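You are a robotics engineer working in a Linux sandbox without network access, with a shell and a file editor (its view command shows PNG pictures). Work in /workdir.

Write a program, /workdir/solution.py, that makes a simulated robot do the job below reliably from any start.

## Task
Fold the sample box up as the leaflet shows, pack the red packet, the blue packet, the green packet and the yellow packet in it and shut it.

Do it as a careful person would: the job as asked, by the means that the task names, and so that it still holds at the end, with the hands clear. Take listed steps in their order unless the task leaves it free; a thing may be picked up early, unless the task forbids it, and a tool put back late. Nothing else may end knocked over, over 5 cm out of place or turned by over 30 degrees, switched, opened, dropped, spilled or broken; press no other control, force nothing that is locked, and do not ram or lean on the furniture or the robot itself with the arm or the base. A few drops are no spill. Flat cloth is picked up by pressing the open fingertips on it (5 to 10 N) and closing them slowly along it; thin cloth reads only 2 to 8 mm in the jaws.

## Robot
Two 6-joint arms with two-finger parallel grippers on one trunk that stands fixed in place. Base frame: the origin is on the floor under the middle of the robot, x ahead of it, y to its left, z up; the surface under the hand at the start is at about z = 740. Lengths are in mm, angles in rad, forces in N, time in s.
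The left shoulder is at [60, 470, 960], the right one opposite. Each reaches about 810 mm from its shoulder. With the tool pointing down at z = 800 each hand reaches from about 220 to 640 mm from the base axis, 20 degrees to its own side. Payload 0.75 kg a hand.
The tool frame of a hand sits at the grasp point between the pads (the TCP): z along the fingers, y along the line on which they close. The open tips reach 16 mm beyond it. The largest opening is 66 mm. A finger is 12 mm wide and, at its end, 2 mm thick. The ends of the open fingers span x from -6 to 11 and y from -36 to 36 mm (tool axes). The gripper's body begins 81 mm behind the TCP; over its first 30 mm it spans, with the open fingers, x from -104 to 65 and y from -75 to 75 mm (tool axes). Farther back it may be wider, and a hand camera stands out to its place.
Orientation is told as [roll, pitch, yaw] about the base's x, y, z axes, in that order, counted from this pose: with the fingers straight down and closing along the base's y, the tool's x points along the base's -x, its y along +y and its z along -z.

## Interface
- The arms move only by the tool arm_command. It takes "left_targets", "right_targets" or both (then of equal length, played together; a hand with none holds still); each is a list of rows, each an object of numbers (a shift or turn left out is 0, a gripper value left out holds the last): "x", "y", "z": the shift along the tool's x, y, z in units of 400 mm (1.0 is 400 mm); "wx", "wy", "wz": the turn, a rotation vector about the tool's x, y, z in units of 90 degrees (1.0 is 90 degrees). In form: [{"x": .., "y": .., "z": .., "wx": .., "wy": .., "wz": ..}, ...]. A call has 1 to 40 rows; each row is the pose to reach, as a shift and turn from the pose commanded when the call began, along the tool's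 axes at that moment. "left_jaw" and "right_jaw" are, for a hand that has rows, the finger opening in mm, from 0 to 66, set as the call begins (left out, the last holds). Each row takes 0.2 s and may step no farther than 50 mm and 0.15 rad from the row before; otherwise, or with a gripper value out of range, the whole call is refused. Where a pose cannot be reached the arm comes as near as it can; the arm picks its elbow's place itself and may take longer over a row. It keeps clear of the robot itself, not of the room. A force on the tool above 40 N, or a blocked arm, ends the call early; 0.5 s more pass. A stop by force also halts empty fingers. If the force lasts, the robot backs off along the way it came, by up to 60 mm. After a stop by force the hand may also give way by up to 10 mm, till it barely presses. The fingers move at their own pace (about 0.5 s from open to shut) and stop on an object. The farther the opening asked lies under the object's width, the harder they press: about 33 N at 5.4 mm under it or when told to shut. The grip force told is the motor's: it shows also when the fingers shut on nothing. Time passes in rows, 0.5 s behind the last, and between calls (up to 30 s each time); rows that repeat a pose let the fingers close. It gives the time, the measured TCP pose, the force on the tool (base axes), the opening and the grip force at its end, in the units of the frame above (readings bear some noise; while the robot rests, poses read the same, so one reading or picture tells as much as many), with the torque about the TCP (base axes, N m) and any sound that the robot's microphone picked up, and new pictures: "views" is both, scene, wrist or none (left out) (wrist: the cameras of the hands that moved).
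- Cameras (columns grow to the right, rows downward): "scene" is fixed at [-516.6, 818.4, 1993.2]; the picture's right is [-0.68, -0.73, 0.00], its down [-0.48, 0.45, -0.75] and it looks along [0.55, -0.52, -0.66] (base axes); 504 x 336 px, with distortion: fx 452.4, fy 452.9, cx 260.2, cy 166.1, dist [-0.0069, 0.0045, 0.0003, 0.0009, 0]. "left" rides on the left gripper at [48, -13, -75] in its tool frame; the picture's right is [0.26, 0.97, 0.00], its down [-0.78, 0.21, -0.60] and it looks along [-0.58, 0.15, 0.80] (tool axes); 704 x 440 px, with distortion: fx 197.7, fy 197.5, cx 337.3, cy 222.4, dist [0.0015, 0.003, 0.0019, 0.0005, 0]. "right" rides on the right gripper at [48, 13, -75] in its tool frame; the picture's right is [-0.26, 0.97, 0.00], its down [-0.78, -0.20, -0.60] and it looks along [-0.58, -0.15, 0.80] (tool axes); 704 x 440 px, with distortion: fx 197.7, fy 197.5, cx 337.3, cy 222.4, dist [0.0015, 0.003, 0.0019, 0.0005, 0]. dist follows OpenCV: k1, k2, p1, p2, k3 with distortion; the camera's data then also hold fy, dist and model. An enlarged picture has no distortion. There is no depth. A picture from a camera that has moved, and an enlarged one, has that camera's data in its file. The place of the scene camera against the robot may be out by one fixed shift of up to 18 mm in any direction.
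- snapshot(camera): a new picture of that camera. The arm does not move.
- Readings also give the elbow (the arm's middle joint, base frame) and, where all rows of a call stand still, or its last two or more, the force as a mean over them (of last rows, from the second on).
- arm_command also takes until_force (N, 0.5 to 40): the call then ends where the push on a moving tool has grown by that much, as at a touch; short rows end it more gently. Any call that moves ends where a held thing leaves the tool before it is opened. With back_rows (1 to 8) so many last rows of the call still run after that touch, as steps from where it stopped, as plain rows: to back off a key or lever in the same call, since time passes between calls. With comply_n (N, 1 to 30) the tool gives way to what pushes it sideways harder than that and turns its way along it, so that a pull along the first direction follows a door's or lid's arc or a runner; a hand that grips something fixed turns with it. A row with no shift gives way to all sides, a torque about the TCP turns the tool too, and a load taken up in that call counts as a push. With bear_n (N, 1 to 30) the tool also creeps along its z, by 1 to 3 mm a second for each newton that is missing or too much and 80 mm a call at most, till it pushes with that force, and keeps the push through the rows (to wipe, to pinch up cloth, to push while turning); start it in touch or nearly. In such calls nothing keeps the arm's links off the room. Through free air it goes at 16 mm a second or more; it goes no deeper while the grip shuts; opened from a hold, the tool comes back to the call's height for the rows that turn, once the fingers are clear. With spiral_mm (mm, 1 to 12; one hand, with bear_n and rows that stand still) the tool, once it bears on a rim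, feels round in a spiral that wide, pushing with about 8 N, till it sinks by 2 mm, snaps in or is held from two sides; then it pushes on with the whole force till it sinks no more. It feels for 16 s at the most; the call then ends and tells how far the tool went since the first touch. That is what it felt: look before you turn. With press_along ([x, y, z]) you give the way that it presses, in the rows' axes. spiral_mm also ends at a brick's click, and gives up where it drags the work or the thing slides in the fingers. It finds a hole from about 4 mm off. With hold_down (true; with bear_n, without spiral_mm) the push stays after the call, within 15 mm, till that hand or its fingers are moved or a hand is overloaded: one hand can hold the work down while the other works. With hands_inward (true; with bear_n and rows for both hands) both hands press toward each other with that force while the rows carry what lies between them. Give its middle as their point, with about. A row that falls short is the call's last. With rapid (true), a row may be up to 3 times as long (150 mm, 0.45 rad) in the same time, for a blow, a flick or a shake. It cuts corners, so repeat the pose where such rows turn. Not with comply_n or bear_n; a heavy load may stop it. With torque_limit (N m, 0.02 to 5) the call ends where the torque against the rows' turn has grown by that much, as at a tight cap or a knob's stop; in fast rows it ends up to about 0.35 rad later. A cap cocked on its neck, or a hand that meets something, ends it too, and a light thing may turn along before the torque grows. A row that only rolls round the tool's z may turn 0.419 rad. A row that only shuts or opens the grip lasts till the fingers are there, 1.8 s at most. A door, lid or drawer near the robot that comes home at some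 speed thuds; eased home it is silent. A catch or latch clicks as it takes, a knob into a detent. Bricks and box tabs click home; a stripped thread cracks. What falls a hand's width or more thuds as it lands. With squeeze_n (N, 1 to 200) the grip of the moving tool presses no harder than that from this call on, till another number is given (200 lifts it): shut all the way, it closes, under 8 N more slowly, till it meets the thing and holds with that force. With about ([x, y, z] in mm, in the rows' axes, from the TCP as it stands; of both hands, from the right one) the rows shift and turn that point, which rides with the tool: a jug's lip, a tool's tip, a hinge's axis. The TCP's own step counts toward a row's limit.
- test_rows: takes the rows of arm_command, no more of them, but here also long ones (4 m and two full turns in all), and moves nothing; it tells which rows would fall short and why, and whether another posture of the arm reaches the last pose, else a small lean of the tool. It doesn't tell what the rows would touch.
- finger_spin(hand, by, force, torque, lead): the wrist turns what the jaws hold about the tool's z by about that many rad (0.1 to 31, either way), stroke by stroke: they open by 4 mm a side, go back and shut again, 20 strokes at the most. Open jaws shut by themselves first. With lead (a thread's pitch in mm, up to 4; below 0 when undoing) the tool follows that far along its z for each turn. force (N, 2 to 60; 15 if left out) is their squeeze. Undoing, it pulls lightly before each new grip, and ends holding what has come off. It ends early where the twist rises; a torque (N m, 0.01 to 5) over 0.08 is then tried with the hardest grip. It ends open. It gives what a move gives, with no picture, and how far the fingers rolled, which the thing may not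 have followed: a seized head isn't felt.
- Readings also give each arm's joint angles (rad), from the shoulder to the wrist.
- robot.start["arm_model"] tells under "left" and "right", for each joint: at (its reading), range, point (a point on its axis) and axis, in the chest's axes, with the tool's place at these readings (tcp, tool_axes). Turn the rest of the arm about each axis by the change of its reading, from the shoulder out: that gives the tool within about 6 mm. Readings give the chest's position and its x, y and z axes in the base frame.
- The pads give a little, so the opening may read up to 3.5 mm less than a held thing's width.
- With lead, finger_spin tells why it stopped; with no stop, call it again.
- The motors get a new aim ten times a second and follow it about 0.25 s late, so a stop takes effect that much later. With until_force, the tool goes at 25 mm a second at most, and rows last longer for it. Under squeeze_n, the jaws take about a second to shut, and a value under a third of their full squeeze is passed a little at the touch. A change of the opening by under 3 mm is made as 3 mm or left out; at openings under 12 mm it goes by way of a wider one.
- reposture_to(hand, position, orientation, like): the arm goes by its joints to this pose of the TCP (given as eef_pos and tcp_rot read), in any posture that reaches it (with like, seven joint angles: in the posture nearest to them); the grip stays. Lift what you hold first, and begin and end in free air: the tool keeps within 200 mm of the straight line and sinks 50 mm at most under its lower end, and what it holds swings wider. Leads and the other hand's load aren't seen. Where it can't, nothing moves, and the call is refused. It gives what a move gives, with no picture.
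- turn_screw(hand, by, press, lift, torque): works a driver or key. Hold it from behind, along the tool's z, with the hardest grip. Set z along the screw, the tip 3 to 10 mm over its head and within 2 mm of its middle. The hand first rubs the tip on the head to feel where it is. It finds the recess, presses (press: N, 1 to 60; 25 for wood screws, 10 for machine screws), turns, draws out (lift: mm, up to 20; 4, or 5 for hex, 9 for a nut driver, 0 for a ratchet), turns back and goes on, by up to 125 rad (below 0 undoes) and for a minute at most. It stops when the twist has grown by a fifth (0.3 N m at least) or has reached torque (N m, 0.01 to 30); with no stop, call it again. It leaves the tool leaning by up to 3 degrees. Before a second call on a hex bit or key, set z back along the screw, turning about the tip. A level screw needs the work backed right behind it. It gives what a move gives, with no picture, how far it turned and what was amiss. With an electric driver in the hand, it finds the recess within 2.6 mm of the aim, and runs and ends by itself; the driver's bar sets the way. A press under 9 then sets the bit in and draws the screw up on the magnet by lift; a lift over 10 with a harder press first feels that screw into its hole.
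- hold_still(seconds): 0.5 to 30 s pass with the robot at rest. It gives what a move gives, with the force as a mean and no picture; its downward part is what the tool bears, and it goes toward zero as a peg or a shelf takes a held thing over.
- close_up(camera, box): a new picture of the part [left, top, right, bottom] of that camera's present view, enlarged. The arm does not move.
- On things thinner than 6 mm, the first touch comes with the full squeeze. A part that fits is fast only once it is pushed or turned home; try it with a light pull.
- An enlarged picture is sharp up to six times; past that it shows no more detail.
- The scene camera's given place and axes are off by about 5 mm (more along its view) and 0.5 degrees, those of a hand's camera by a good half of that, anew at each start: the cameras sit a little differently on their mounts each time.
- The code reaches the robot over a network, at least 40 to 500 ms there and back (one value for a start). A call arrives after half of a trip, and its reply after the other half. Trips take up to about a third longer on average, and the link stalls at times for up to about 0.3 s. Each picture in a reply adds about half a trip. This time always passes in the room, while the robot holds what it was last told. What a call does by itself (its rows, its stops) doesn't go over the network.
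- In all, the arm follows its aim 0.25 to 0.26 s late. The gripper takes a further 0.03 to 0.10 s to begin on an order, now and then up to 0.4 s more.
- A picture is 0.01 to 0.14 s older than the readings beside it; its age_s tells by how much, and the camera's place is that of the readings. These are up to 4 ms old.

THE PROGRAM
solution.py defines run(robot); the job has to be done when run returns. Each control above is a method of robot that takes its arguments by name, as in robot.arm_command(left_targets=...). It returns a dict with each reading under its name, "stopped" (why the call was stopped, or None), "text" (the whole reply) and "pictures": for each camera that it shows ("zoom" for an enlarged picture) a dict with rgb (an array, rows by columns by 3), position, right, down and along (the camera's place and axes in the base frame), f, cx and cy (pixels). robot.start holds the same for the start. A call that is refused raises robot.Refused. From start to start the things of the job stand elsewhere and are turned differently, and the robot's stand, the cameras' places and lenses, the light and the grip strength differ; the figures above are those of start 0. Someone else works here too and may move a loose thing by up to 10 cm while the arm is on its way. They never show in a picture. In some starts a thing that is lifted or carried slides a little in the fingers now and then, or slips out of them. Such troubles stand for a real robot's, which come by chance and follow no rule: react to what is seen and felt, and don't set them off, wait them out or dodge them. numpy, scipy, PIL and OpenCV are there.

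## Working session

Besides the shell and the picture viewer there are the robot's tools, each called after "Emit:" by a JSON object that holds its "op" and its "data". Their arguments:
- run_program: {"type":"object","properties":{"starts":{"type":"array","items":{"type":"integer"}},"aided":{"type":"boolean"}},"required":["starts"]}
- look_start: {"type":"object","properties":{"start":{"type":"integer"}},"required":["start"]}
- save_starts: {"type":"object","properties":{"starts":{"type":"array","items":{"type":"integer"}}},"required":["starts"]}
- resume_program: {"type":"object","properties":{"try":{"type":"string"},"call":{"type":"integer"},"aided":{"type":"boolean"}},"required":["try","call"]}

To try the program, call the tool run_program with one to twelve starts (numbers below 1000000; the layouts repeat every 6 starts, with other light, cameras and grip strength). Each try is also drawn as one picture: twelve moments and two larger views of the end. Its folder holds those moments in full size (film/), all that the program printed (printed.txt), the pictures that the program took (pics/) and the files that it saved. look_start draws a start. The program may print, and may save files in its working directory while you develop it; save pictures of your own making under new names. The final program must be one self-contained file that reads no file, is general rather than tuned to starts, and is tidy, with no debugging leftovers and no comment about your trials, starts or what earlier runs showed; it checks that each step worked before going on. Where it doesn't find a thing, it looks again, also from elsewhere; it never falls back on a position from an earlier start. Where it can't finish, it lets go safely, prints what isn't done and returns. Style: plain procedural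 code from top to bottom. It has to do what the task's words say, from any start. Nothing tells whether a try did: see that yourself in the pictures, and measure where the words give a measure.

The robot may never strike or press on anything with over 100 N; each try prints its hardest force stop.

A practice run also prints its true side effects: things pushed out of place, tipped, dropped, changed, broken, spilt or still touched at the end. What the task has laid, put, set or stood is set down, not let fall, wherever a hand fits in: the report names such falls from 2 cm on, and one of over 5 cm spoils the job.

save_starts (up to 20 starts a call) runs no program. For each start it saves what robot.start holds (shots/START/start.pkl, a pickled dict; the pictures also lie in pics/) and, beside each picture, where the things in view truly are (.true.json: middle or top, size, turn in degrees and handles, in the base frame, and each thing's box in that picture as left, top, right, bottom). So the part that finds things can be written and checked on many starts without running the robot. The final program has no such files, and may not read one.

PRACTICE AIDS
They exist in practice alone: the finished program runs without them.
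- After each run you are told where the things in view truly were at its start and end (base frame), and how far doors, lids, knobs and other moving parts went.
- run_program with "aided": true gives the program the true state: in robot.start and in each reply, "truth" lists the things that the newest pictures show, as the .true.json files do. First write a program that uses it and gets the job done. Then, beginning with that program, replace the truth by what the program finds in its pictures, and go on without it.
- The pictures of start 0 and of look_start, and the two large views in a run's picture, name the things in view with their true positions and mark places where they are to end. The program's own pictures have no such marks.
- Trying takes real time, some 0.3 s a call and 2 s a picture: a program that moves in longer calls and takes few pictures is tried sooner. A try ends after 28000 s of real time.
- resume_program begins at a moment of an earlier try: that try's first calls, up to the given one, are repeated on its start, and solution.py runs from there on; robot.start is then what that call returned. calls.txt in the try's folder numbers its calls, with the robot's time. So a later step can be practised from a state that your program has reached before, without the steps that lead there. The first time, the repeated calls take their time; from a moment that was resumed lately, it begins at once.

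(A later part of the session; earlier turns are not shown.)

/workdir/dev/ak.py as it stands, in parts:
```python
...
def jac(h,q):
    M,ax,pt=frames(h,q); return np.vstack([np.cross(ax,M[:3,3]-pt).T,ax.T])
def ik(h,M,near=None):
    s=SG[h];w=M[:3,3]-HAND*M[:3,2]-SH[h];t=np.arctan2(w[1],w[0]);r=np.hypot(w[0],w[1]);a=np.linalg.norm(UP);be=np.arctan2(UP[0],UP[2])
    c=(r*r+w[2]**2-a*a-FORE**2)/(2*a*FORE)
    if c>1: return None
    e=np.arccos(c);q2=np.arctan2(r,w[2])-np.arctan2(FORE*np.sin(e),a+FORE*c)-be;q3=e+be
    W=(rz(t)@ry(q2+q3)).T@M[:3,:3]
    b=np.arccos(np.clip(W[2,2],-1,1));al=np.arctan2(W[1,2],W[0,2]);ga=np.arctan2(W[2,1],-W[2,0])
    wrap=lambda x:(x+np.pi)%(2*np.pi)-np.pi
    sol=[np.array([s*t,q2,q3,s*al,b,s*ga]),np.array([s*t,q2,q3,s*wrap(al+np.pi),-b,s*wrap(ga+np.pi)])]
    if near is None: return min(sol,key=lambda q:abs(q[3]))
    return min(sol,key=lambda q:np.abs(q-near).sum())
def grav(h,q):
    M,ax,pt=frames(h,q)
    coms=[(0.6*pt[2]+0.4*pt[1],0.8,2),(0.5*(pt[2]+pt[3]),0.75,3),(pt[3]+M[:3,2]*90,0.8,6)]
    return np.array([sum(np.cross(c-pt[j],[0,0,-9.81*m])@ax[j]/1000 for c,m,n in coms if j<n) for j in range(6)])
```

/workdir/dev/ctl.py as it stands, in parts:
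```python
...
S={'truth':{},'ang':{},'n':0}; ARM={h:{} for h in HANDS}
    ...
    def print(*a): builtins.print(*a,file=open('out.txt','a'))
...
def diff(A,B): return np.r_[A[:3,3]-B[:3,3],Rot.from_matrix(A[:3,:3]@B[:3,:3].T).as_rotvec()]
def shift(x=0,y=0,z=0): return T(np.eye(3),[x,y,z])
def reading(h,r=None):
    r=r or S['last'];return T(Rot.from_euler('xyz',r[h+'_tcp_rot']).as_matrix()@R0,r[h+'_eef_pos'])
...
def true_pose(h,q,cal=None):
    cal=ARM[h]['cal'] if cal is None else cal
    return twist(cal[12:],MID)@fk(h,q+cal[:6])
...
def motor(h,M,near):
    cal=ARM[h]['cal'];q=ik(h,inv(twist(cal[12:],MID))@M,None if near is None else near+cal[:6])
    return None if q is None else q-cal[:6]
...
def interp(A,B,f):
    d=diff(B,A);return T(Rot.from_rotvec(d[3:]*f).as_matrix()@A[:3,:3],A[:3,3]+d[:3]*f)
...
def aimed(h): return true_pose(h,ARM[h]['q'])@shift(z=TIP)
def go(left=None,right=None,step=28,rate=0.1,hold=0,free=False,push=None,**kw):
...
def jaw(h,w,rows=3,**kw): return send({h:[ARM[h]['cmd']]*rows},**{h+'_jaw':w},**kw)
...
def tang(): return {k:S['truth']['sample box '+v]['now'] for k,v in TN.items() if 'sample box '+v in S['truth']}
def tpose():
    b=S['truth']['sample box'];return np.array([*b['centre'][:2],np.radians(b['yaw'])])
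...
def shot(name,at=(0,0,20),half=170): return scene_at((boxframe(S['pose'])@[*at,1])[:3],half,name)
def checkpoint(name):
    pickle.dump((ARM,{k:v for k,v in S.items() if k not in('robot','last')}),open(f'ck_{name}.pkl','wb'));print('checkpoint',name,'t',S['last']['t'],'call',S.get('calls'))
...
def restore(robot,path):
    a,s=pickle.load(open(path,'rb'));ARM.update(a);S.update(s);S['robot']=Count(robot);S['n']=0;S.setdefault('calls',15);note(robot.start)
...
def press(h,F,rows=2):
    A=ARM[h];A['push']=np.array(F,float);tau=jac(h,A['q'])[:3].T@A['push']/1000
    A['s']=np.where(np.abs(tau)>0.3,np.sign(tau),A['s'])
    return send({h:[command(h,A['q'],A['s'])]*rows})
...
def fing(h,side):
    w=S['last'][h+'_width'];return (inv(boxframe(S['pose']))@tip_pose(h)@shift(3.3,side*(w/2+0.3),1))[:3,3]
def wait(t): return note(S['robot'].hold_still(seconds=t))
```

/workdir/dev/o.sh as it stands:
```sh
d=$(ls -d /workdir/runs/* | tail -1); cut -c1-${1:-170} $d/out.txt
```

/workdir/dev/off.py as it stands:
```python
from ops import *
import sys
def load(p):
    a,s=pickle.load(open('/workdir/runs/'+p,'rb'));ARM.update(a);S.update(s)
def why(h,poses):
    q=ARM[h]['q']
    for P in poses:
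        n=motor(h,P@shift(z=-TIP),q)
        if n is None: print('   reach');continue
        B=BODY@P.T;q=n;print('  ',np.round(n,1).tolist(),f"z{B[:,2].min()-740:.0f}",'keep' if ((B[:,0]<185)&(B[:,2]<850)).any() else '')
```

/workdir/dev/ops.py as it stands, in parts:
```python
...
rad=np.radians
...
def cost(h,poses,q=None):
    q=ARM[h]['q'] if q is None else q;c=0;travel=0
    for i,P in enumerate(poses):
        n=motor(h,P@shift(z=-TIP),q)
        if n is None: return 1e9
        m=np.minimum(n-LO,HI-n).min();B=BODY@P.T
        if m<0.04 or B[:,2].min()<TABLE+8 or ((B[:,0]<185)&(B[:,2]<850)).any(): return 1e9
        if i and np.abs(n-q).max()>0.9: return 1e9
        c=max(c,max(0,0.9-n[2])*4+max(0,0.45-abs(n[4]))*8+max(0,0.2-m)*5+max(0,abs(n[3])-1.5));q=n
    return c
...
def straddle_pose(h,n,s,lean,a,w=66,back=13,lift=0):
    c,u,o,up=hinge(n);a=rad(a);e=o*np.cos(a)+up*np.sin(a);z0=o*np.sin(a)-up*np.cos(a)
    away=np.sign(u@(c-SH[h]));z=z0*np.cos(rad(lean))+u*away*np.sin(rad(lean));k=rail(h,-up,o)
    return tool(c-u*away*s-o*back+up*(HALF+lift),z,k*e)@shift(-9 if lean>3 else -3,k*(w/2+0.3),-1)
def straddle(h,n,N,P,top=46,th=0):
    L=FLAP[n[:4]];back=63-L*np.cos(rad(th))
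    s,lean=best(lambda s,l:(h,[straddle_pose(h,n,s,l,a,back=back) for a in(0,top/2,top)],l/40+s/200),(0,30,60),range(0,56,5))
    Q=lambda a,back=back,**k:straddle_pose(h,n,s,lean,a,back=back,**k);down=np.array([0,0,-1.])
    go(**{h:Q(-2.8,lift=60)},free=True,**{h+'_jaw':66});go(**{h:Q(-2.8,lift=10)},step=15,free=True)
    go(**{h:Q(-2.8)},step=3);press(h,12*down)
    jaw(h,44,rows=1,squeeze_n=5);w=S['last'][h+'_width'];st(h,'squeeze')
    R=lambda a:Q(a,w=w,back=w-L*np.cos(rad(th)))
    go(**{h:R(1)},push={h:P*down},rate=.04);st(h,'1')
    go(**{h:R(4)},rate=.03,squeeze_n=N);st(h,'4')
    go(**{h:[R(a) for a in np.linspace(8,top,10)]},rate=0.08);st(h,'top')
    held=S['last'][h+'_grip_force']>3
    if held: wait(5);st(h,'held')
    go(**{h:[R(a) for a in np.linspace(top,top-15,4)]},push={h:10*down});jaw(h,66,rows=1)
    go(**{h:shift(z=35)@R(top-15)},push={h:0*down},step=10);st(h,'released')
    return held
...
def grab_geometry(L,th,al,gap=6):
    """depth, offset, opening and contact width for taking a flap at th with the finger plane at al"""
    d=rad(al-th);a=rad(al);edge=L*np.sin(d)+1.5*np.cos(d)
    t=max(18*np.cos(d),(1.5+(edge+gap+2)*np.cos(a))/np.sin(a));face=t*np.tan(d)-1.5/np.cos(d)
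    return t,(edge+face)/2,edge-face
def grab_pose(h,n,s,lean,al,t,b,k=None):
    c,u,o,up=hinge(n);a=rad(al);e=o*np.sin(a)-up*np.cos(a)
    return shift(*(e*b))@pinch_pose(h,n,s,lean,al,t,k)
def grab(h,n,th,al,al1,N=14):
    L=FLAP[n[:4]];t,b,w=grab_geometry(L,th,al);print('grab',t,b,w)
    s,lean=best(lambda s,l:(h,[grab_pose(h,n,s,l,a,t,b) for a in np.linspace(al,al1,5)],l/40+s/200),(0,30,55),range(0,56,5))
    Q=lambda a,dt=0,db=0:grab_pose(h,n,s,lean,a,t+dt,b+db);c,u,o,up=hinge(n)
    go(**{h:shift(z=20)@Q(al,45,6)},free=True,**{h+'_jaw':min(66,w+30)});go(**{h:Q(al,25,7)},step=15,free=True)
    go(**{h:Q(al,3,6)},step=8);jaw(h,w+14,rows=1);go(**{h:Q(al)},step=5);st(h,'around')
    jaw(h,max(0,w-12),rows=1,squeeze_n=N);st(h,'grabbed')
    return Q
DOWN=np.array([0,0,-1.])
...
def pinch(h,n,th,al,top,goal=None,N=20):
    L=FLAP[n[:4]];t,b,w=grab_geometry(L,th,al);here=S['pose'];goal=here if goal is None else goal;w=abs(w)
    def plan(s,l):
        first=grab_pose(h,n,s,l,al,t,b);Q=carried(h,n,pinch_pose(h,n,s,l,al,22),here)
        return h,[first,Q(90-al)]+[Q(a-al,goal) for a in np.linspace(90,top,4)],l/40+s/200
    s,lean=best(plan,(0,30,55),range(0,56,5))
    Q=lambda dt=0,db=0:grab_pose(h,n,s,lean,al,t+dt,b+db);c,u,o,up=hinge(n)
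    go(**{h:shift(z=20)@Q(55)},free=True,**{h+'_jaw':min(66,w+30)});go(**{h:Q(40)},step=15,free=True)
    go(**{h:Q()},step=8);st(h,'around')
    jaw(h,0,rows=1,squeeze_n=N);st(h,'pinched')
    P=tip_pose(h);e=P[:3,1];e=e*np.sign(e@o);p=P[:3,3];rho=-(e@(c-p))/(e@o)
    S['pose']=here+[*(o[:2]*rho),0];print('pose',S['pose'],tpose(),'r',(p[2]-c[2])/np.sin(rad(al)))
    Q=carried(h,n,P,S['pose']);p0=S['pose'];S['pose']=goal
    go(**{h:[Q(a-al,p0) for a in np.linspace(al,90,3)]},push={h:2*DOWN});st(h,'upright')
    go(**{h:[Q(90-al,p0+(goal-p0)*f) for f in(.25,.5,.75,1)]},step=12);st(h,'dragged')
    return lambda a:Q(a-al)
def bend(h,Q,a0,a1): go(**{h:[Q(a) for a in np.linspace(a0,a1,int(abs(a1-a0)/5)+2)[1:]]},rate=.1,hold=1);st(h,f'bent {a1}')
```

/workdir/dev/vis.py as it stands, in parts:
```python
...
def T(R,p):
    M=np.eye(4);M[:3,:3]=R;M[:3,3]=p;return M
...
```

Emit:
{"op": "resume_program", "data": {"try": "runs/029_start2", "call": 75, "aided": true}}

```text
start 2: the program crashed; ended at 239 s after 25 calls; force stops 1, the hardest at 46 N; side effects: none; picture: runs/031_start2/film.png
truly, at the start (base frame, mm): sample box middle [459.0, 32.0, 741.0], turned 0.0 degrees; red packet middle [394.0, -263.0, 753.0], turned 4.0 degrees; sample box inside top [459.0, 34.0, 743.0], turned 0.0 degrees; blue packet middle [415.0, -341.0, 753.0], turned -5.0 degrees; green packet middle [582.0, -241.0, 753.0], turned 7.0 degrees; yellow packet middle [524.0, -324.0, 753.0], turned 4.0 degrees; sample box left side middle [333.0, 32.0, 741.0], turned to 0.0 degrees (shut 90.0, open 0.0); sample box left front ear middle [333.0, -76.0, 741.0], turned to -0.0 degrees (shut 90.0, open 0.0); sample box left back ear middle [333.0, 138.0, 741.0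], turned to 0.0 degrees (shut 90.0, open 0.0); sample box front wall middle [460.0, -75.0, 741.0], turned to -0.0 degrees (shut 90.0, open 0.0); sample box wall top middle [460.0, -103.0, 741.0], turned to -0.0 degrees (shut 90.0, open 0.0); sample box back wall middle [459.0, 139.0, 741.0], turned to -0.0 degrees (shut 90.0, open 0.0); sample box inner wall middle [460.0, -131.0, 741.0], turned to -0.0 degrees (shut 90.0, open 0.0); sample box right side middle [586.0, 32.0, 741.0], turned to 0.0 degrees (shut 90.0, open 0.0); sample box left lid wing middle [343.0, 243.0, 741.0], turned to 0.0 degrees (shut 90.0, open 0.0); sample box right front ear middle [586.0, -75.0, 741.0], turned to -0.0 degrees (shut 90.0, open 0.0)
truly, at the end (base frame, mm): sample box middle [402.0, 107.0, 742.0], turned 2.0 degrees; red packet middle [394.0, -263.0, 753.0], turned 4.0 degrees; sample box inside top [402.0, 109.0, 743.0], turned 2.0 degrees; blue packet middle [415.0, -341.0, 753.0], turned -5.0 degrees; green packet middle [582.0, -241.0, 753.0], turned 7.0 degrees; yellow packet middle [524.0, -324.0, 753.0], turned 4.0 degrees; sample box right side middle [528.0, 112.0, 742.0], turned to 0.0 degrees (shut 90.0, open 0.0); sample box right front ear middle [532.0, 4.0, 742.0], turned to 0.1 degrees (shut 90.0, open 0.0); sample box right back ear middle [524.0, 218.0, 742.0], turned to 0.6 degrees (shut 90.0, open 0.0); sample box front wall middle [406.0, 0.0, 742.0], turned to 0.1 degrees (shut 90.0, open 0.0); sample box back wall middle [398.0, 214.0, 742.0], turned to -0.0 degrees (shut 90.0, open 0.0); sample box wall top middle [407.0, -28.0, 742.0], turned to 0.0 degrees (shut 90.0, open 0.0); sample box inner wall middle [408.0, -56.0, 742.0], turned to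 0.0 degrees (shut 90.0, open 0.0); sample box right lid wing middle [511.0, 323.0, 742.0], turned to 0.1 degrees (shut 90.0, open 0.0); sample box left side middle [297.0, 103.0, 766.0], turned to 81.3 degrees (shut 90.0, open 0.0); sample box left front ear middle [300.0, -4.0, 766.0], turned to -1.1 degrees (shut 90.0, open 0.0)
truly, parts that move: sample box left side turns from 90 (shut) to 0 (open) degrees: 0 at the start, 0 to 81.7 on the way, 81.3 at the end; sample box left front ear turns from 90 (shut) to 0 (open) degrees: -0 at the start, -1.1 to -0 on the way, -1.1 at the end; sample box left back ear turns from 90 (shut) to 0 (open) degrees: 0 at the start, -1.1 to 0 on the way, -1 at the end; sample box front wall turns from 90 (shut) to 0 (open) degrees: -0 at the start, -0 to 0.1 on the way, 0.1 at the end; sample box wall top turns from 90 (shut) to 0 (open) degrees: -0 at the start, -0 to -0 on the way, 0 at the end; sample box back wall turns from 90 (shut) to 0 (open) degrees: -0 at the start, -0 to -0 on the way, -0 at the end; sample box inner wall turns from 90 (shut) to 0 (open) degrees: -0 at the start, -0 to -0 on the way, 0 at the end; sample box right side turns from 90 (shut) to 0 (open) degrees: 0 at the start, -0.1 to 7.8 on the way, 0 at the end
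Traceback (most recent call last):
  File "solution.py", line 7, in run
    while tang().get(n,0)<15 and S['last']['t']<280: straddle(h,n,14,26,th=tang().get(n,0));S['pose']=tpose()
                                                     ~~~~~~~~^^^^^^^^^^^^^^^^^^^^^^^^^^^^^^
  File "/workdir/dev/ops.py", line 37, in straddle
    go(**{h:Q(-2.8)},step=3);press(h,12*down)
    ~~^^^^^^^^^^^^^^^^^^^^^^
  File "/workdir/dev/ctl.py", line 96, in go
    if q is None or (q<LO).any() or (q>HI).any(): raise RuntimeError(f'out of reach {h} {M[:3,3]} {q}')
                                                  ^^^^^^^^^^^^^^^^^^^^^^^^^^^^^^^^^^^^^^^^^^^^^^^^^^^^^
RuntimeError: out of reach left [523.8 108.3 744.9] [ 0.7  1.2  0.5  0.   1.5 -0.9]
```

```bash
sh /workdir/dev/o.sh
```

```text
best (np.float64(2.0400501680594267), (60, 25))
squeeze side-=82 fear-=-1 bear-=-1 box 418,109,0 l: e -0,-0,-1 F 1,-1,13 w62/5 t207
1 side+=4 box 417,110,1 l: e 0,0,-2 F 9,-4,16 w61/4 t208
4 side+=8 box 416,110,1 l: e 1,2,-1 F 11,-3,16 w56/12 t209
STOP None ['left hand out of reach, approached as far as the arm can: row 8 (row 8: joint 6 at its end (1 is at the shoulder); short by 6.0 mm and 0.035 rad)']
top side+=0 box 411,111,2 l: e 0,0,0 F 5,-3,10 w42/0 t212
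STOP None ['left hand out of reach, approached as far as the arm can: row 1 (row 1: joint 6 at its end (1 is at the shoulder); short by 20.0 mm and 0.035 rad)']
released  box 394,114,3 l: e -15,7,-21 F 0,-0,-2 w66/0 t216
best (np.float64(0.7007611378053831), (0, 0))
squeeze  box 405,108,2 l: e 4,0,1 F 2,-2,24 w44/1 t224
1  box 405,108,2 l: e -4,-0,-1 F 6,-8,32 w44/0 t226
4  box 405,108,2 l: e -3,-0,-1 F 7,-7,33 w43/0 t227
STOP stopped in row 8 (left hand): the force on the tool passed its limit at 46 N (the readings are from after the stop); the commanded pose is now the measured one []
top  box 404,108,2 l: e 0,0,0 F -4,5,2 w44/0 t229
released  box 402,107,2 l: e 9,-2,12 F -0,-0,-2 w66/0 t235
best (np.float64(1.6906101004416643), (0, 0))
```

```bash
cd /workdir; python3 -c "import mujoco" 2>&1 | tail -1; cd dev; python3 - <<'E'
from ctl import *
L=pickle.load(open('../runs/031_start2/log.pkl','rb'))
for i,(seq,st,r) in enumerate(L):
    if 'short' in r['text'] or r['stopped']:
        print(i,[l for l in r['text'].split('\n') if not l.startswith(('left_','right_','chest'))][:4])
for i in range(6,12):
    seq,st,r=L[i];print(i,len(seq['left']),np.round(st['left'][1],2).tolist(),r['left_joint angles'],diff(reading('left',r),seq['left'][-1])[:3])
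E
```

```text
8 ['t: 211.9', 'left hand out of reach, approached as far as the arm can: row 8 (row 8: joint 6 at its end (1 is at the shoulder); short by 6.0 mm and 0.035 rad)', "left joints allow a turn about the tool's z of: [0.175, -6.283]"]
9 ['t: 212.9', 'left hand out of reach, approached as far as the arm can: row 1 (row 1: joint 6 at its end (1 is at the shoulder); short by 20.0 mm and 0.035 rad)', "left joints allow a turn about the tool's z of: [0.175, -6.283]"]
19 ['t: 229.1', "left joints allow a turn about the tool's z of: [2.618, -3.316]", 'stops so far: 1, the hardest at 46 N', 'stopped in row 8 (left hand): the force on the tool passed its limit at 46 N (the readings are from after the stop); the commanded pose is now the measured one']
6 2 [0.43, 0.88, 1.25, 0.51, 0.88, -1.44] [0.431, 0.887, 0.0, 1.251, 0.51, 0.88, -1.436] [14.9 -6.6 14.6]
7 2 [0.44, 0.85, 1.31, 0.51, 0.81, -1.47] [0.44, 0.85, 0.0, 1.321, 0.515, 0.792, -1.468] [16.3 -5.5 15.6]
8 10 [0.59, 0.67, 1.91, 0.04, -0.31, -1.2] [0.546, 0.672, 0.0, 1.798, 1.883, 0.101, -3.012] [ 31.3 -12.7  32.3]
9 6 [0.53, 0.67, 1.75, -1.93, -0.12, 0.82] [0.548, 0.67, 0.0, 1.801, 1.915, 0.096, -3.023] [-7.3 -1.4 -1.1]
10 1 [0.55, 0.67, 1.8, 1.91, 0.1, -3.02] [0.543, 0.66, 0.0, 1.803, 1.915, 0.094, -3.023] [3.9 0.5 3.9]
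11 5 [0.53, 0.59, 1.75, 0.78, 0.19, -1.89] [0.543, 0.609, 0.0, 1.787, 0.723, 0.183, -1.847] [-24.7   9.6 -48.2]
```

```bash
cd /workdir/dev; python3 - <<'E'
from ctl import *
L=pickle.load(open('../runs/029_start2/log.pkl','rb'))
for i,(seq,st,r) in enumerate(L[3:]):
    q=np.array(r['left_joint angles'])[[0,1,3,4,5,6]];F=np.array(r['left_force']);M=np.array(r['left_torque']);tau=jac('left',q)[:3].T@F/1000+jac('left',q)[3:].T@M
    z=reading('left',r)[:3,2]
    print(i,f"al {np.degrees(np.arctan2(-z[2],z[0])):.0f} w{r['left_width']}",F,r['left_torque'],np.round(tau,2).tolist())
E
```

```text
0 al 69 w2.5 [0.9 3.1 4.9] [-0.06, -0.29, -0.05] [-1.21, -2.13, -0.56, -0.58, 0.43, -0.02]
1 al 89 w2.1 [-3.   2.8  2.8] [0.11, -0.18, 0.02] [0.28, -0.65, 0.78, -0.06, 0.78, 0.02]
2 al 89 w2.1 [ 2.7 -5.  -0.7] [0.07, -0.12, -0.04] [0.47, -0.78, -2.23, 0.01, -1.14, -0.04]
3 al 109 w2.1 [-3.7  3.   4.3] [0.08, -0.2, -0.04] [0.39, -0.95, 1.0, -0.11, 1.03, -0.01]
4 al 67 w2.1 [ 2.1 -2.1 -0.3] [0.08, -0.03, 0.05] [-0.18, -0.36, -1.11, -0.21, -0.26, 0.01]
5 al 67 w20.0 [ 0.2 -2.  -0.9] [0.01, -0.02, 0.01] [0.41, 0.0, -0.62, -0.02, -0.38, 0.01]
6 al 67 w2.3 [ 2.6 -1.3  3.8] [0.04, -0.25, -0.02] [-0.47, -2.0, -1.89, -0.56, -0.06, -0.03]
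7 al 124 w2.1 [-2.1  2.3  6.8] [0.14, -0.17, -0.03] [0.05, -2.24, 0.02, -0.04, 1.1, 0.05]
8 al 78 w2.1 [ 1.9 -2.8  2.4] [0.23, -0.03, 0.03] [0.08, -1.4, -1.79, -0.22, -0.47, -0.02]
9 al 78 w20.0 [ 1.1  0.7 -0.5] [-0.04, -0.01, -0.01] [-0.5, 0.15, 0.06, -0.12, 0.03, -0.0]
10 al 77 w2.1 [-0.3  0.4  1.3] [0.05, -0.01, 0.01] [-0.02, -0.39, -0.03, -0.03, 0.12, -0.0]
11 al 139 w2.1 [-3.5  3.6  7.7] [-0.08, -0.22, 0.11] [-0.05, -2.44, 0.3, 0.16, 1.5, 0.01]
12 al 88 w2.1 [ 2.9 -2.4  3.3] [0.06, 0.03, -0.01] [-0.27, -1.93, -2.17, -0.14, -0.68, -0.01]
13 al 88 w20.0 [-1.4  1.4 -0.1] [-0.05, -0.04, -0.01] [0.08, 0.33, 0.78, 0.03, 0.33, -0.01]
14 al 88 w2.1 [-1.1  1.2 -0.4] [-0.03, -0.11, 0.0] [0.03, 0.36, 0.67, -0.02, 0.24, 0.0]
15 al 139 w2.1 [-2.6  3.1  8.3] [0.12, -0.19, 0.1] [-0.17, -2.74, 0.06, 0.11, 1.52, 0.15]
16 al 88 w2.1 [ 0.  -0.6  6.5] [0.33, 0.11, 0.01] [0.14, -2.36, -1.24, -0.05, 0.2, -0.0]
17 al 88 w20.0 [-1.9  1.7  0.7] [-0.03, -0.08, 0.01] [0.15, 0.1, 0.83, 0.04, 0.42, 0.01]
18 al 88 w2.1 [-1.   0.6  0.7] [-0.05, -0.08, 0.02] [0.14, -0.17, 0.22, 0.05, 0.12, 0.02]
19 al 88 w29.9 [-1.   1.4 -0.5] [-0.06, -0.06, -0.01] [-0.04, 0.42, 0.74, -0.02, 0.26, -0.01]
20 al 88 w29.9 [-0.1 -0.6 -3.3] [-0.02, -0.07, 0.03] [0.15, 1.21, 0.59, 0.07, -0.13, 0.03]
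```

```bash
cd /workdir
python3 - <<'E'
s=open('dev/ak.py').read()
a=s.index("    wrap=lambda");b=s.index("def grav")
s=s[:a]+"    return np.array([s*t,q2,q3,s*al,b,s*ga])\n"+s[b:]
open('dev/ak.py','w').write(s)
s=open('dev/ops.py').read()
s=s.replace("if m<0.04 or B[:,2]","if m<0.06 or n[4]<0.22 or abs(n[3])>2.4 or B[:,2]")
s=s.replace("max(0,0.45-abs(n[4]))*8","max(0,0.5-n[4])*8")
s+='''
def travel(h,P,high=850,**kw):
    A=ARM[h];up=lambda M:shift(z=max(0,high-M[2,3]))@M;here=aimed(h)
    def reach(M):
        for f in np.linspace(1,0,6):
            X=interp(M,up(M),f);q=motor(h,X@shift(z=-TIP),None)
            if q is not None and q[4]>0.1 and q[2]>0.4: break
        return X,q
    (a,qa),(b,qb)=reach(here),reach(P);k=int(np.abs(qb-qa).max()/0.07)+1
    return go(**{h:[a]+[true_pose(h,qa+(qb-qa)*(i+1)/k)@shift(z=TIP) for i in range(k)]+[P]},free=True,push={h:np.zeros(3)},step=36,rate=.12,**kw)
'''
s=s.replace("go(**{h:Q(-2.8,lift=60)},free=True,**{h+'_jaw':66})","travel(h,Q(-2.8,lift=40),**{h+'_jaw':66})")
s=s.replace("go(**{h:shift(z=20)@Q(al,45,6)},free=True,","travel(h,shift(z=20)@Q(al,45,6),").replace("go(**{h:shift(z=20)@Q(55)},free=True,","travel(h,shift(z=20)@Q(55),")
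open('dev/ops.py','w').write(s)
E
cat > solution.py <<'E'
import sys; sys.path.insert(0,'/workdir/dev')
from ops import *
def run(robot):
    restore(robot,'/workdir/runs/012_start2/ck_cal.pkl')
    h='left';n='side-'
    for tilt,N,Pz,s in((-2.8,14,24,55),(-4.5,14,24,55),(-4.5,9,18,55),(-4.5,20,28,55),(-6,14,24,55),(-1.5,14,24,55)):
        S['pose']=tpose();Q=lambda a,back=13,**k:straddle_pose(h,n,s,0,a,back=back,**k)
        travel(h,Q(tilt,lift=14),high=780,left_jaw=66);go(left=Q(tilt,lift=1),step=3);press(h,10*DOWN)
        z0=fing(h,1)[2],fing(h,-1)[2]
        jaw(h,44,rows=1,squeeze_n=5);w=S['last'][h+'_width'];R=lambda a:Q(a,w=w,back=w-50)
        out=[f'tilt {tilt} N {N} z {z0[0]:.1f} {z0[1]:.1f} w {w}']
        def rec():
            a,b=fing(h,1),fing(h,-1);o=a if a[0]<b[0] else b;i=b if a[0]<b[0] else a
            out.append(f"[{tang()[n]:.1f} zo{o[2]:.1f} zi{i[2]:.1f} rel{o[2]-50*np.sin(rad(tang()[n])):.1f} w{S['last'][h+'_width']:.1f}/{S['last'][h+'_grip_force']:.0f}]")
        go(left=R(-1),push={h:Pz*DOWN},rate=.03);rec()
        go(left=R(2),rate=.03,squeeze_n=N);rec()
        go(left=R(6),rate=.03);rec()
        for i in range(2): wait(3);rec()
        print(*out)
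        go(left=R(0),push={h:8*DOWN});jaw(h,66,rows=1);go(left=shift(z=15)@R(0),push={h:0*DOWN},step=10);st(h,'   rel')
E
```

```text
(no output)
```

Emit:
{"op": "resume_program", "data": {"try": "runs/012_start2", "call": 15, "aided": true}}

```text
start 2: the program ran to its end; ended at 211 s after 72 calls; force stops 0; side effects: none; picture: runs/032_start2/film.png
truly, at the start (base frame, mm): sample box middle [459.0, 32.0, 741.0], turned 0.0 degrees; red packet middle [394.0, -263.0, 753.0], turned 4.0 degrees; sample box inside top [459.0, 34.0, 743.0], turned 0.0 degrees; blue packet middle [415.0, -341.0, 753.0], turned -5.0 degrees; green packet middle [582.0, -241.0, 753.0], turned 7.0 degrees; yellow packet middle [524.0, -324.0, 753.0], turned 4.0 degrees; sample box left side middle [333.0, 32.0, 741.0], turned to 0.0 degrees (shut 90.0, open 0.0); sample box left front ear middle [333.0, -76.0, 741.0], turned to -0.0 degrees (shut 90.0, open 0.0); sample box left back ear middle [333.0, 138.0, 741.0], turned to 0.0 degrees (shut 90.0, open 0.0); sample box front wall middle [460.0, -75.0, 741.0], turned to -0.0 degrees (shut 90.0, open 0.0); sample box wall top middle [460.0, -103.0, 741.0], turned to -0.0 degrees (shut 90.0, open 0.0); sample box back wall middle [459.0, 139.0, 741.0], turned to -0.0 degrees (shut 90.0, open 0.0); sample box inner wall middle [460.0, -131.0, 741.0], turned to -0.0 degrees (shut 90.0, open 0.0); sample box right side middle [586.0, 32.0, 741.0], turned to 0.0 degrees (shut 90.0, open 0.0); sample box left lid wing middle [343.0, 243.0, 741.0], turned to 0.0 degrees (shut 90.0, open 0.0); sample box right front ear middle [586.0, -75.0, 741.0], turned to -0.0 degrees (shut 90.0, open 0.0)
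truly, at the end (base frame, mm): sample box middle [468.0, 26.0, 742.0], turned -1.0 degrees; red packet middle [394.0, -263.0, 753.0], turned 4.0 degrees; sample box inside top [468.0, 28.0, 743.0], turned -1.0 degrees; blue packet middle [415.0, -341.0, 753.0], turned -5.0 degrees; green packet middle [582.0, -241.0, 753.0], turned 7.0 degrees; yellow packet middle [524.0, -324.0, 753.0], turned 4.0 degrees; sample box left side middle [341.0, 28.0, 742.0], turned to -0.0 degrees (shut 90.0, open 0.0); sample box left back ear middle [343.0, 134.0, 742.0], turned to 0.1 degrees (shut 90.0, open 0.0); sample box back wall middle [469.0, 133.0, 742.0], turned to -0.0 degrees (shut 90.0, open 0.0); sample box left lid wing middle [355.0, 239.0, 742.0], turned to 0.0 degrees (shut 90.0, open 0.0); sample box left front ear middle [340.0, -79.0, 742.0], turned to 0.0 degrees (shut 90.0, open 0.0); sample box lid middle [471.0, 234.0, 742.0], turned to 0.0 degrees (shut 90.0, open 0.0); sample box front wall middle [466.0, -81.0, 742.0], turned to 0.0 degrees (shut 90.0, open 0.0); sample box wall top middle [466.0, -109.0, 742.0], turned to -0.0 degrees (shut 90.0, open 0.0); sample box inner wall middle [465.0, -137.0, 742.0], turned to -0.0 degrees (shut 90.0, open 0.0); sample box right side middle [594.0, 24.0, 742.0], turned to 0.0 degrees (shut 90.0, open 0.0)
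truly, parts that move: sample box left side turns from 90 (shut) to 0 (open) degrees: 0 at the start, 0 to 9.9 on the way, -0 at the end; sample box left front ear turns from 90 (shut) to 0 (open) degrees: -0 at the start, -0 to -0 on the way, 0 at the end; sample box left back ear turns from 90 (shut) to 0 (open) degrees: 0 at the start, 0 to 0.1 on the way, 0.1 at the end; sample box front wall turns from 90 (shut) to 0 (open) degrees: -0 at the start, -0 to -0 on the way, 0 at the end; sample box wall top turns from 90 (shut) to 0 (open) degrees: -0 at the start, -0 to -0 on the way, -0 at the end; sample box back wall turns from 90 (shut) to 0 (open) degrees: -0 at the start, -0 to -0 on the way, -0 at the end; sample box inner wall turns from 90 (shut) to 0 (open) degrees: -0 at the start, -0 to -0 on the way, -0 at the end; sample box right side turns from 90 (shut) to 0 (open) degrees: 0 at the start, 0 to 0 on the way, 0 at the end
```

```bash
sh /workdir/dev/o.sh 260
```

```text
tilt -2.8 N 14 z 1.0 -2.4 w 57.7 [1.9 zo-0.8 zi0.4 rel-2.4 w57.5/5] [5.2 zo2.3 zi0.6 rel-2.2 w57.3/14] [9.8 zo6.4 zi0.7 rel-2.1 w57.0/13] [9.9 zo6.4 zi0.7 rel-2.2 w57.0/13] [9.9 zo6.5 zi0.7 rel-2.1 w57.0/13]
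   rel  box 462,30,0 l: e -3,0,-4 F -1,1,-4 w66/0 t89
tilt -4.5 N 14 z 2.8 -2.3 w 46.0 [-0.0 zo-0.4 zi0.5 rel-0.4 w43.7/0] [-0.0 zo1.9 zi0.5 rel1.9 w43.7/0] [-0.0 zo4.9 zi0.5 rel4.9 w43.2/0] [-0.0 zo5.0 zi0.5 rel5.0 w43.0/0] [-0.0 zo5.0 zi0.5 rel5.0 w43.0/0]
   rel  box 462,30,-1 l: e -3,2,-4 F -0,1,-3 w66/0 t111
tilt -4.5 N 9 z 2.8 -2.3 w 46.2 [-0.0 zo-0.5 zi0.4 rel-0.5 w44.4/0] [-0.0 zo2.0 zi0.6 rel2.0 w44.4/0] [-0.0 zo5.1 zi0.7 rel5.1 w44.2/0] [-0.0 zo5.1 zi0.7 rel5.1 w43.9/0] [-0.0 zo5.1 zi0.7 rel5.1 w43.9/0]
   rel  box 463,29,-1 l: e -3,2,-2 F 2,-0,-2 w66/0 t136
tilt -4.5 N 20 z 2.5 -2.3 w 50.8 [0.0 zo-0.2 zi0.5 rel-0.2 w45.5/0] [0.0 zo2.2 zi0.6 rel2.2 w45.5/0] [0.0 zo5.2 zi0.5 rel5.2 w45.1/0] [0.0 zo5.3 zi0.5 rel5.3 w45.1/0] [0.0 zo5.4 zi0.7 rel5.4 w45.1/0]
   rel  box 465,27,-1 l: e -1,3,-2 F 1,-2,-3 w66/0 t162
tilt -6 N 14 z 4.9 -2.2 w 46.0 [-0.0 zo-0.4 zi0.5 rel-0.4 w43.9/0] [-0.0 zo1.8 zi0.4 rel1.8 w43.7/0] [-0.0 zo5.5 zi0.9 rel5.5 w43.7/0] [-0.0 zo5.5 zi0.9 rel5.5 w43.5/0] [-0.0 zo5.5 zi0.8 rel5.5 w43.5/0]
   rel  box 469,26,-1 l: e -4,2,-3 F 2,-2,-2 w66/0 t185
tilt -1.5 N 14 z 0.5 -1.3 w 61.0 [0.9 zo-0.6 zi0.6 rel-1.4 w61.0/6] [4.6 zo2.8 zi0.8 rel-1.3 w60.7/13] [9.2 zo6.5 zi0.6 rel-1.5 w60.5/14] [9.3 zo6.6 zi0.7 rel-1.4 w60.5/13] [9.3 zo6.7 zi0.7 rel-1.4 w60.3/13]
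   rel  box 468,26,-1 l: e -0,1,-1 F 4,-4,-3 w66/0 t211
```

```bash
cd /workdir; cat > solution.py <<'E'
import sys; sys.path.insert(0,'/workdir/dev')
from ops import *
def run(robot):
    restore(robot,'/workdir/runs/012_start2/ck_cal.pkl')
    h='left';n='side-'
    for tilt,N,Pz,s in((-2.4,5,24,55),(-2.4,8,24,55),(-2.4,11,24,55),(-2.4,14,24,55),(-2.4,18,28,55)):
        S['pose']=tpose();Q=lambda a,back=13,**k:straddle_pose(h,n,s,0,a,back=back,**k)
        travel(h,Q(tilt,lift=14),high=780,left_jaw=66);go(left=Q(tilt,lift=1),step=3);press(h,12*DOWN)
        z0=fing(h,1)[2],fing(h,-1)[2]
        jaw(h,44,rows=1,squeeze_n=5);w=S['last'][h+'_width'];R=lambda a:Q(a,w=w,back=w-50)
        out=[f'tilt {tilt} N {N} z {z0[0]:.1f} {z0[1]:.1f} w {w}']
        def rec():
            a,b=fing(h,1),fing(h,-1);o=a if a[0]<b[0] else b;i=b if a[0]<b[0] else a
            out.append(f"[{tang()[n]:.1f} rel{o[2]-50*np.sin(rad(tang()[n])):.1f} w{S['last'][h+'_width']:.1f}/{S['last'][h+'_grip_force']:.0f}]")
        go(left=R(-1),push={h:Pz*DOWN},rate=.03)
        for a in(2,4,6,8,10,12,14,17,20,24,30):
            go(left=R(a),rate=.03,squeeze_n=N);rec()
            if S['last'][h+'_width']<47: break
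        print(*out)
        go(left=R(0),push={h:8*DOWN});jaw(h,66,rows=1);go(left=shift(z=25)@R(0),push={h:0*DOWN},step=10);st(h,'   rel')
        if tang()[n]>10: break
E
```

```text
(no output)
```

Emit:
{"op": "resume_program", "data": {"try": "runs/012_start2", "call": 15, "aided": true}}

```text
start 2: the program ran to its end; ended at 117 s after 31 calls; force stops 0; side effects: none; picture: runs/033_start2/film.png
truly, at the start (base frame, mm): sample box middle [459.0, 32.0, 741.0], turned 0.0 degrees; red packet middle [394.0, -263.0, 753.0], turned 4.0 degrees; sample box inside top [459.0, 34.0, 743.0], turned 0.0 degrees; blue packet middle [415.0, -341.0, 753.0], turned -5.0 degrees; green packet middle [582.0, -241.0, 753.0], turned 7.0 degrees; yellow packet middle [524.0, -324.0, 753.0], turned 4.0 degrees; sample box left side middle [333.0, 32.0, 741.0], turned to 0.0 degrees (shut 90.0, open 0.0); sample box left front ear middle [333.0, -76.0, 741.0], turned to -0.0 degrees (shut 90.0, open 0.0); sample box left back ear middle [333.0, 138.0, 741.0], turned to 0.0 degrees (shut 90.0, open 0.0); sample box front wall middle [460.0, -75.0, 741.0], turned to -0.0 degrees (shut 90.0, open 0.0); sample box wall top middle [460.0, -103.0, 741.0], turned to -0.0 degrees (shut 90.0, open 0.0); sample box back wall middle [459.0, 139.0, 741.0], turned to -0.0 degrees (shut 90.0, open 0.0); sample box inner wall middle [460.0, -131.0, 741.0], turned to -0.0 degrees (shut 90.0, open 0.0); sample box right side middle [586.0, 32.0, 741.0], turned to 0.0 degrees (shut 90.0, open 0.0); sample box left lid wing middle [343.0, 243.0, 741.0], turned to 0.0 degrees (shut 90.0, open 0.0); sample box right front ear middle [586.0, -75.0, 741.0],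 turned to -0.0 degrees (shut 90.0, open 0.0)
truly, at the end (base frame, mm): sample box middle [469.0, 29.0, 742.0], turned 1.0 degrees; red packet middle [394.0, -263.0, 753.0], turned 4.0 degrees; sample box inside top [469.0, 31.0, 743.0], turned 1.0 degrees; blue packet middle [415.0, -341.0, 753.0], turned -5.0 degrees; green packet middle [582.0, -241.0, 753.0], turned 7.0 degrees; yellow packet middle [524.0, -324.0, 753.0], turned 4.0 degrees; sample box left back ear middle [342.0, 135.0, 746.0], turned to 0.0 degrees (shut 90.0, open 0.0); sample box left side middle [343.0, 28.0, 746.0], turned to 11.2 degrees (shut 90.0, open 0.0); sample box back wall middle [468.0, 136.0, 742.0], turned to 0.0 degrees (shut 90.0, open 0.0); sample box left lid wing middle [351.0, 240.0, 742.0], turned to 0.1 degrees (shut 90.0, open 0.0); sample box left front ear middle [344.0, -79.0, 746.0], turned to 0.0 degrees (shut 90.0, open 0.0); sample box lid middle [467.0, 238.0, 742.0], turned to -0.0 degrees (shut 90.0, open 0.0); sample box front wall middle [470.0, -77.0, 742.0], turned to 0.0 degrees (shut 90.0, open 0.0); sample box wall top middle [471.0, -106.0, 742.0], turned to 0.0 degrees (shut 90.0, open 0.0); sample box inner wall middle [471.0, -134.0, 742.0], turned to 0.0 degrees (shut 90.0, open 0.0); sample box right back ear middle [595.0, 137.0, 742.0], turned to 0.0 degrees (shut 90.0, open 0.0)
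truly, parts that move: sample box left side turns from 90 (shut) to 0 (open) degrees: 0 at the start, 0 to 38.8 on the way, 11.2 at the end; sample box left front ear turns from 90 (shut) to 0 (open) degrees: -0 at the start, -0 to -0 on the way, 0 at the end; sample box left back ear turns from 90 (shut) to 0 (open) degrees: 0 at the start, 0 to 0 on the way, 0 at the end; sample box front wall turns from 90 (shut) to 0 (open) degrees: -0 at the start, -0 to -0 on the way, 0 at the end; sample box wall top turns from 90 (shut) to 0 (open) degrees: -0 at the start, -0 to -0 on the way, 0 at the end; sample box back wall turns from 90 (shut) to 0 (open) degrees: -0 at the start, -0 to -0 on the way, 0 at the end; sample box inner wall turns from 90 (shut) to 0 (open) degrees: -0 at the start, -0 to -0 on the way, 0 at the end; sample box right side turns from 90 (shut) to 0 (open) degrees: 0 at the start, 0 to 0 on the way, -0 at the end
```

```bash
sh /workdir/dev/o.sh 400
```

```text
tilt -2.4 N 5 z 0.6 -2.3 w 64.2 [4.1 rel-1.1 w61.9/5] [6.6 rel-1.1 w61.6/5] [9.2 rel-1.1 w61.4/5] [0.0 rel6.6 w44.2/0]
   rel  box 456,32,0 l: e -2,-0,-0 F 1,-1,-3 w66/0 t85
tilt -2.4 N 8 z 0.5 -2.2 w 62.1 [5.6 rel-2.3 w60.5/7] [7.7 rel-2.2 w60.5/6] [10.2 rel-2.0 w60.5/6] [12.8 rel-2.1 w60.3/7] [15.1 rel-2.0 w60.0/6] [17.6 rel-2.0 w59.8/6] [19.9 rel-1.8 w59.6/6] [23.9 rel-2.1 w59.1/7] [26.9 rel-1.9 w58.9/6] [31.9 rel-1.8 w58.4/6] [38.8 rel-1.6 w57.5/7]
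   rel side-=11 box 469,29,1 l: e -2,-1,-2 F -0,0,-3 w66/0 t117
```

```bash
cd /workdir
sed -i 's/Q(-2.8/Q(-2.4/g' dev/ops.py
cat > solution.py <<'E'
import sys; sys.path.insert(0,'/workdir/dev')
from ops import *
def run(robot):
    restore(robot,'/workdir/runs/029_start2/ck_near.pkl')
    h='left';n='side+'
    go(left=shift(z=60)@aimed(h),free=True)
    while tang().get(n,0)<15 and S['last']['t']<280: straddle(h,n,9,22,top=42,th=tang().get(n,0));S['pose']=tpose()
    checkpoint('far1')
    Q=pinch(h,n,tang()[n],78,135,np.array([400,60,0.]));p=90
    for a,t in((120,10),(120,20),(120,30),(135,10),(135,20)):
        jaw(h,0,rows=1);bend(h,Q,p,a);wait(t);st(h,'held')
        p=max(tang()[n]-40,80);bend(h,Q,a,p);jaw(h,30);st(h,'open')
        if tang()[n]>88: break
    jaw(h,30);go(**{h:Q(p)@shift(z=-70)},push={h:0*DOWN},step=12);st(h,'away');S['pose']=tpose();wait(30);st(h,'30s');shot('up',(0,0,20),200);checkpoint('far')
E
cd dev; python3 - <<'E'
from off import *
load('029_start2/ck_near.pkl')
for s,l in((0,0),(60,0),(60,10),(60,20)): print(s,l);why('left',[straddle_pose('left','side+',s,l,a) for a in(0,20,30,42)])
t,b,w=grab_geometry(50,22,78);print(t,b,w)
for l in (0,15,30): print(l);why('left',[grab_pose('left','side+',55,l,a,t,b) for a in(78,90,120,135)])
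E
```

```text
0 0
   [0.7, 1.3, 0.4, -0.0, 1.5, -0.9] z101 
   [0.7, 0.9, 1.1, -0.3, 0.9, -0.7] z81 
   [0.8, 0.9, 1.3, -0.6, 0.7, -0.4] z67 
   [0.8, 0.8, 1.4, -1.1, 0.6, 0.1] z48 
60 0
   [0.6, 1.0, 0.9, -0.0, 1.2, -1.0] z101 
   [0.6, 0.8, 1.4, -0.3, 0.7, -0.7] z81 
   [0.7, 0.7, 1.5, -0.7, 0.6, -0.4] z67 
   [0.8, 0.7, 1.7, -1.3, 0.5, 0.3] z48 
60 10
   [0.5, 1.0, 1.0, 0.2, 1.1, -1.1] z90 
   [0.6, 0.8, 1.5, -0.1, 0.6, -0.9] z70 
   [0.6, 0.7, 1.6, -0.5, 0.3, -0.5] z57 
   [0.7, 0.7, 1.8, -1.6, 0.3, 0.6] z40 
60 20
   [0.5, 0.9, 1.2, 0.4, 1.0, -1.3] z76 
   [0.5, 0.7, 1.6, 0.3, 0.4, -1.4] z57 
   [0.6, 0.7, 1.7, 0.2, 0.2, -1.3] z45 
   [0.6, 0.7, 1.8, -2.6, 0.2, 1.5] z29 
12.223122362843814 28.86487731825428 26.851581329407846
0
   reach
   [0.6, 1.1, 0.8, -0.0, 1.3, -1.0] z111 
   [0.7, 0.7, 1.5, -0.6, 0.6, -0.4] z73 
   [0.8, 0.7, 1.7, -1.4, 0.5, 0.4] z46 
15
   [0.4, 1.2, 0.6, 0.3, 1.4, -1.1] z68 
   [0.5, 0.9, 1.1, 0.3, 1.0, -1.2] z91 
   [0.6, 0.7, 1.7, -0.3, 0.3, -0.8] z56 
   [0.7, 0.7, 1.8, -2.2, 0.3, 1.1] z32 
30
   [0.4, 1.1, 0.9, 0.6, 1.2, -1.4] z44 
   [0.4, 0.9, 1.2, 0.6, 0.9, -1.5] z67 
   [0.5, 0.7, 1.7, 1.4, 0.3, -2.6] z35 
   [0.5, 0.7, 1.9, 2.8, 0.4, 2.3] z15 
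```

```bash
cd /workdir; cat > solution.py <<'E'
import sys; sys.path.insert(0,'/workdir/dev')
from ops import *
def run(robot):
    restore(robot,'/workdir/runs/029_start2/ck_near.pkl')
    h='left';n='side+'
    go(left=shift(z=60)@aimed(h),free=True)
    while tang().get(n,0)<15 and S['last']['t']<280: straddle(h,n,9,22,top=42,th=tang().get(n,0));S['pose']=tpose()
    checkpoint('far1')
    Q=grab(h,n,tang()[n],78,130)
    bend(h,Q,78,130);wait(8);st(h,'held');bend(h,Q,130,98)
    jaw(h,66);st(h,'open');go(**{h:shift(z=30)@Q(98,40)},push={h:np.zeros(3)});st(h,'away')
    S['pose']=tpose();checkpoint('far2')
    Q=pinch(h,n,tang()[n],76,135,np.array([400,80,0.]));p=90
    for a,t in((120,10),(120,20),(120,30),(135,10),(135,20)):
        jaw(h,0,rows=1);bend(h,Q,p,a);wait(t);st(h,'held')
        p=max(tang()[n]-40,80);bend(h,Q,a,p);jaw(h,30);st(h,'open')
        if tang()[n]>88: break
    jaw(h,30);go(**{h:Q(p)@shift(z=-70)},push={h:0*DOWN},step=12);st(h,'away');S['pose']=tpose();wait(30);st(h,'30s');shot('up',(0,0,20),200);checkpoint('far')
E
sed -i 's/t=max(18\*np.cos(d),(1.5+(edge+gap+2)\*np.cos(a))\/np.sin(a));face/t=max(18*np.cos(d),(1.5+(edge+gap+2)*np.cos(a))\/np.sin(a),(16+.75*edge\/np.tan(a))*(al-th<40));face/' dev/ops.py; grep -n "t=max" dev/ops.py
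```

```text
74:    t=max(18*np.cos(d),(1.5+(edge+gap+2)*np.cos(a))/np.sin(a),(16+.75*edge/np.tan(a))*(al-th<40));face=t*np.tan(d)-1.5/np.cos(d)
```

Emit:
{"op": "resume_program", "data": {"try": "runs/029_start2", "call": 75, "aided": true}}

```text
start 2: the program crashed; ended at 250 s after 24 calls; force stops 0; side effects: none; picture: runs/034_start2/film.png
truly, at the start (base frame, mm): sample box middle [459.0, 32.0, 741.0], turned 0.0 degrees; red packet middle [394.0, -263.0, 753.0], turned 4.0 degrees; sample box inside top [459.0, 34.0, 743.0], turned 0.0 degrees; blue packet middle [415.0, -341.0, 753.0], turned -5.0 degrees; green packet middle [582.0, -241.0, 753.0], turned 7.0 degrees; yellow packet middle [524.0, -324.0, 753.0], turned 4.0 degrees; sample box left side middle [333.0, 32.0, 741.0], turned to 0.0 degrees (shut 90.0, open 0.0); sample box left front ear middle [333.0, -76.0, 741.0], turned to -0.0 degrees (shut 90.0, open 0.0); sample box left back ear middle [333.0, 138.0, 741.0], turned to 0.0 degrees (shut 90.0, open 0.0); sample box front wall middle [460.0, -75.0, 741.0], turned to -0.0 degrees (shut 90.0, open 0.0); sample box wall top middle [460.0, -103.0, 741.0], turned to -0.0 degrees (shut 90.0, open 0.0); sample box back wall middle [459.0, 139.0, 741.0], turned to -0.0 degrees (shut 90.0, open 0.0); sample box inner wall middle [460.0, -131.0, 741.0], turned to -0.0 degrees (shut 90.0, open 0.0); sample box right side middle [586.0, 32.0, 741.0], turned to 0.0 degrees (shut 90.0, open 0.0); sample box left lid wing middle [343.0, 243.0, 741.0], turned to 0.0 degrees (shut 90.0, open 0.0); sample box right front ear middle [586.0, -75.0, 741.0], turned to -0.0 degrees (shut 90.0, open 0.0)
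truly, at the end (base frame, mm): sample box middle [404.0, 111.0, 742.0], turned 1.0 degrees; red packet middle [394.0, -263.0, 753.0], turned 4.0 degrees; sample box inside top [404.0, 113.0, 743.0], turned 1.0 degrees; blue packet middle [415.0, -341.0, 753.0], turned -5.0 degrees; green packet middle [582.0, -241.0, 753.0], turned 7.0 degrees; yellow packet middle [524.0, -324.0, 753.0], turned 4.0 degrees; sample box right side middle [528.0, 113.0, 752.0], turned to 25.2 degrees (shut 90.0, open 0.0); sample box right back ear middle [526.0, 219.0, 752.0], turned to 0.3 degrees (shut 90.0, open 0.0); sample box right front ear middle [529.0, 5.0, 752.0], turned to 0.0 degrees (shut 90.0, open 0.0); sample box back wall middle [402.0, 218.0, 741.0], turned to -0.0 degrees (shut 90.0, open 0.0); sample box front wall middle [405.0, 4.0, 742.0], turned to 0.1 degrees (shut 90.0, open 0.0); sample box right lid wing middle [517.0, 324.0, 742.0], turned to 0.1 degrees (shut 90.0, open 0.0); sample box wall top middle [405.0, -24.0, 742.0], turned to 0.0 degrees (shut 90.0, open 0.0); sample box left side middle [298.0, 109.0, 766.0], turned to 81.0 degrees (shut 90.0, open 0.0); sample box inner wall middle [406.0, -52.0, 742.0], turned to 0.0 degrees (shut 90.0, open 0.0); sample box lid middle [401.0, 319.0, 741.0], turned to 0.0 degrees (shut 90.0, open 0.0)
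truly, parts that move: sample box left side turns from 90 (shut) to 0 (open) degrees: 0 at the start, 0 to 81.7 on the way, 81 at the end; sample box left front ear turns from 90 (shut) to 0 (open) degrees: -0 at the start, -1.1 to -0 on the way, -1.1 at the end; sample box left back ear turns from 90 (shut) to 0 (open) degrees: 0 at the start, -1.1 to 0 on the way, -1.1 at the end; sample box front wall turns from 90 (shut) to 0 (open) degrees: -0 at the start, -0 to 0.1 on the way, 0.1 at the end; sample box wall top turns from 90 (shut) to 0 (open) degrees: -0 at the start, -0 to -0 on the way, 0 at the end; sample box back wall turns from 90 (shut) to 0 (open) degrees: -0 at the start, -0 to -0 on the way, -0 at the end; sample box inner wall turns from 90 (shut) to 0 (open) degrees: -0 at the start, -0 to -0 on the way, 0 at the end; sample box right side turns from 90 (shut) to 0 (open) degrees: 0 at the start, 0 to 49.1 on the way, 25.2 at the end
Traceback (most recent call last):
  File "solution.py", line 9, in run
    Q=grab(h,n,tang()[n],78,130)
  File "/workdir/dev/ops.py", line 81, in grab
    s,lean=best(lambda s,l:(h,[grab_pose(h,n,s,l,a,t,b) for a in np.linspace(al,al1,5)],l/40+s/200),(0,30,55),range(0,56,5))
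    ^^^^^^
TypeError: cannot unpack non-iterable NoneType object
```

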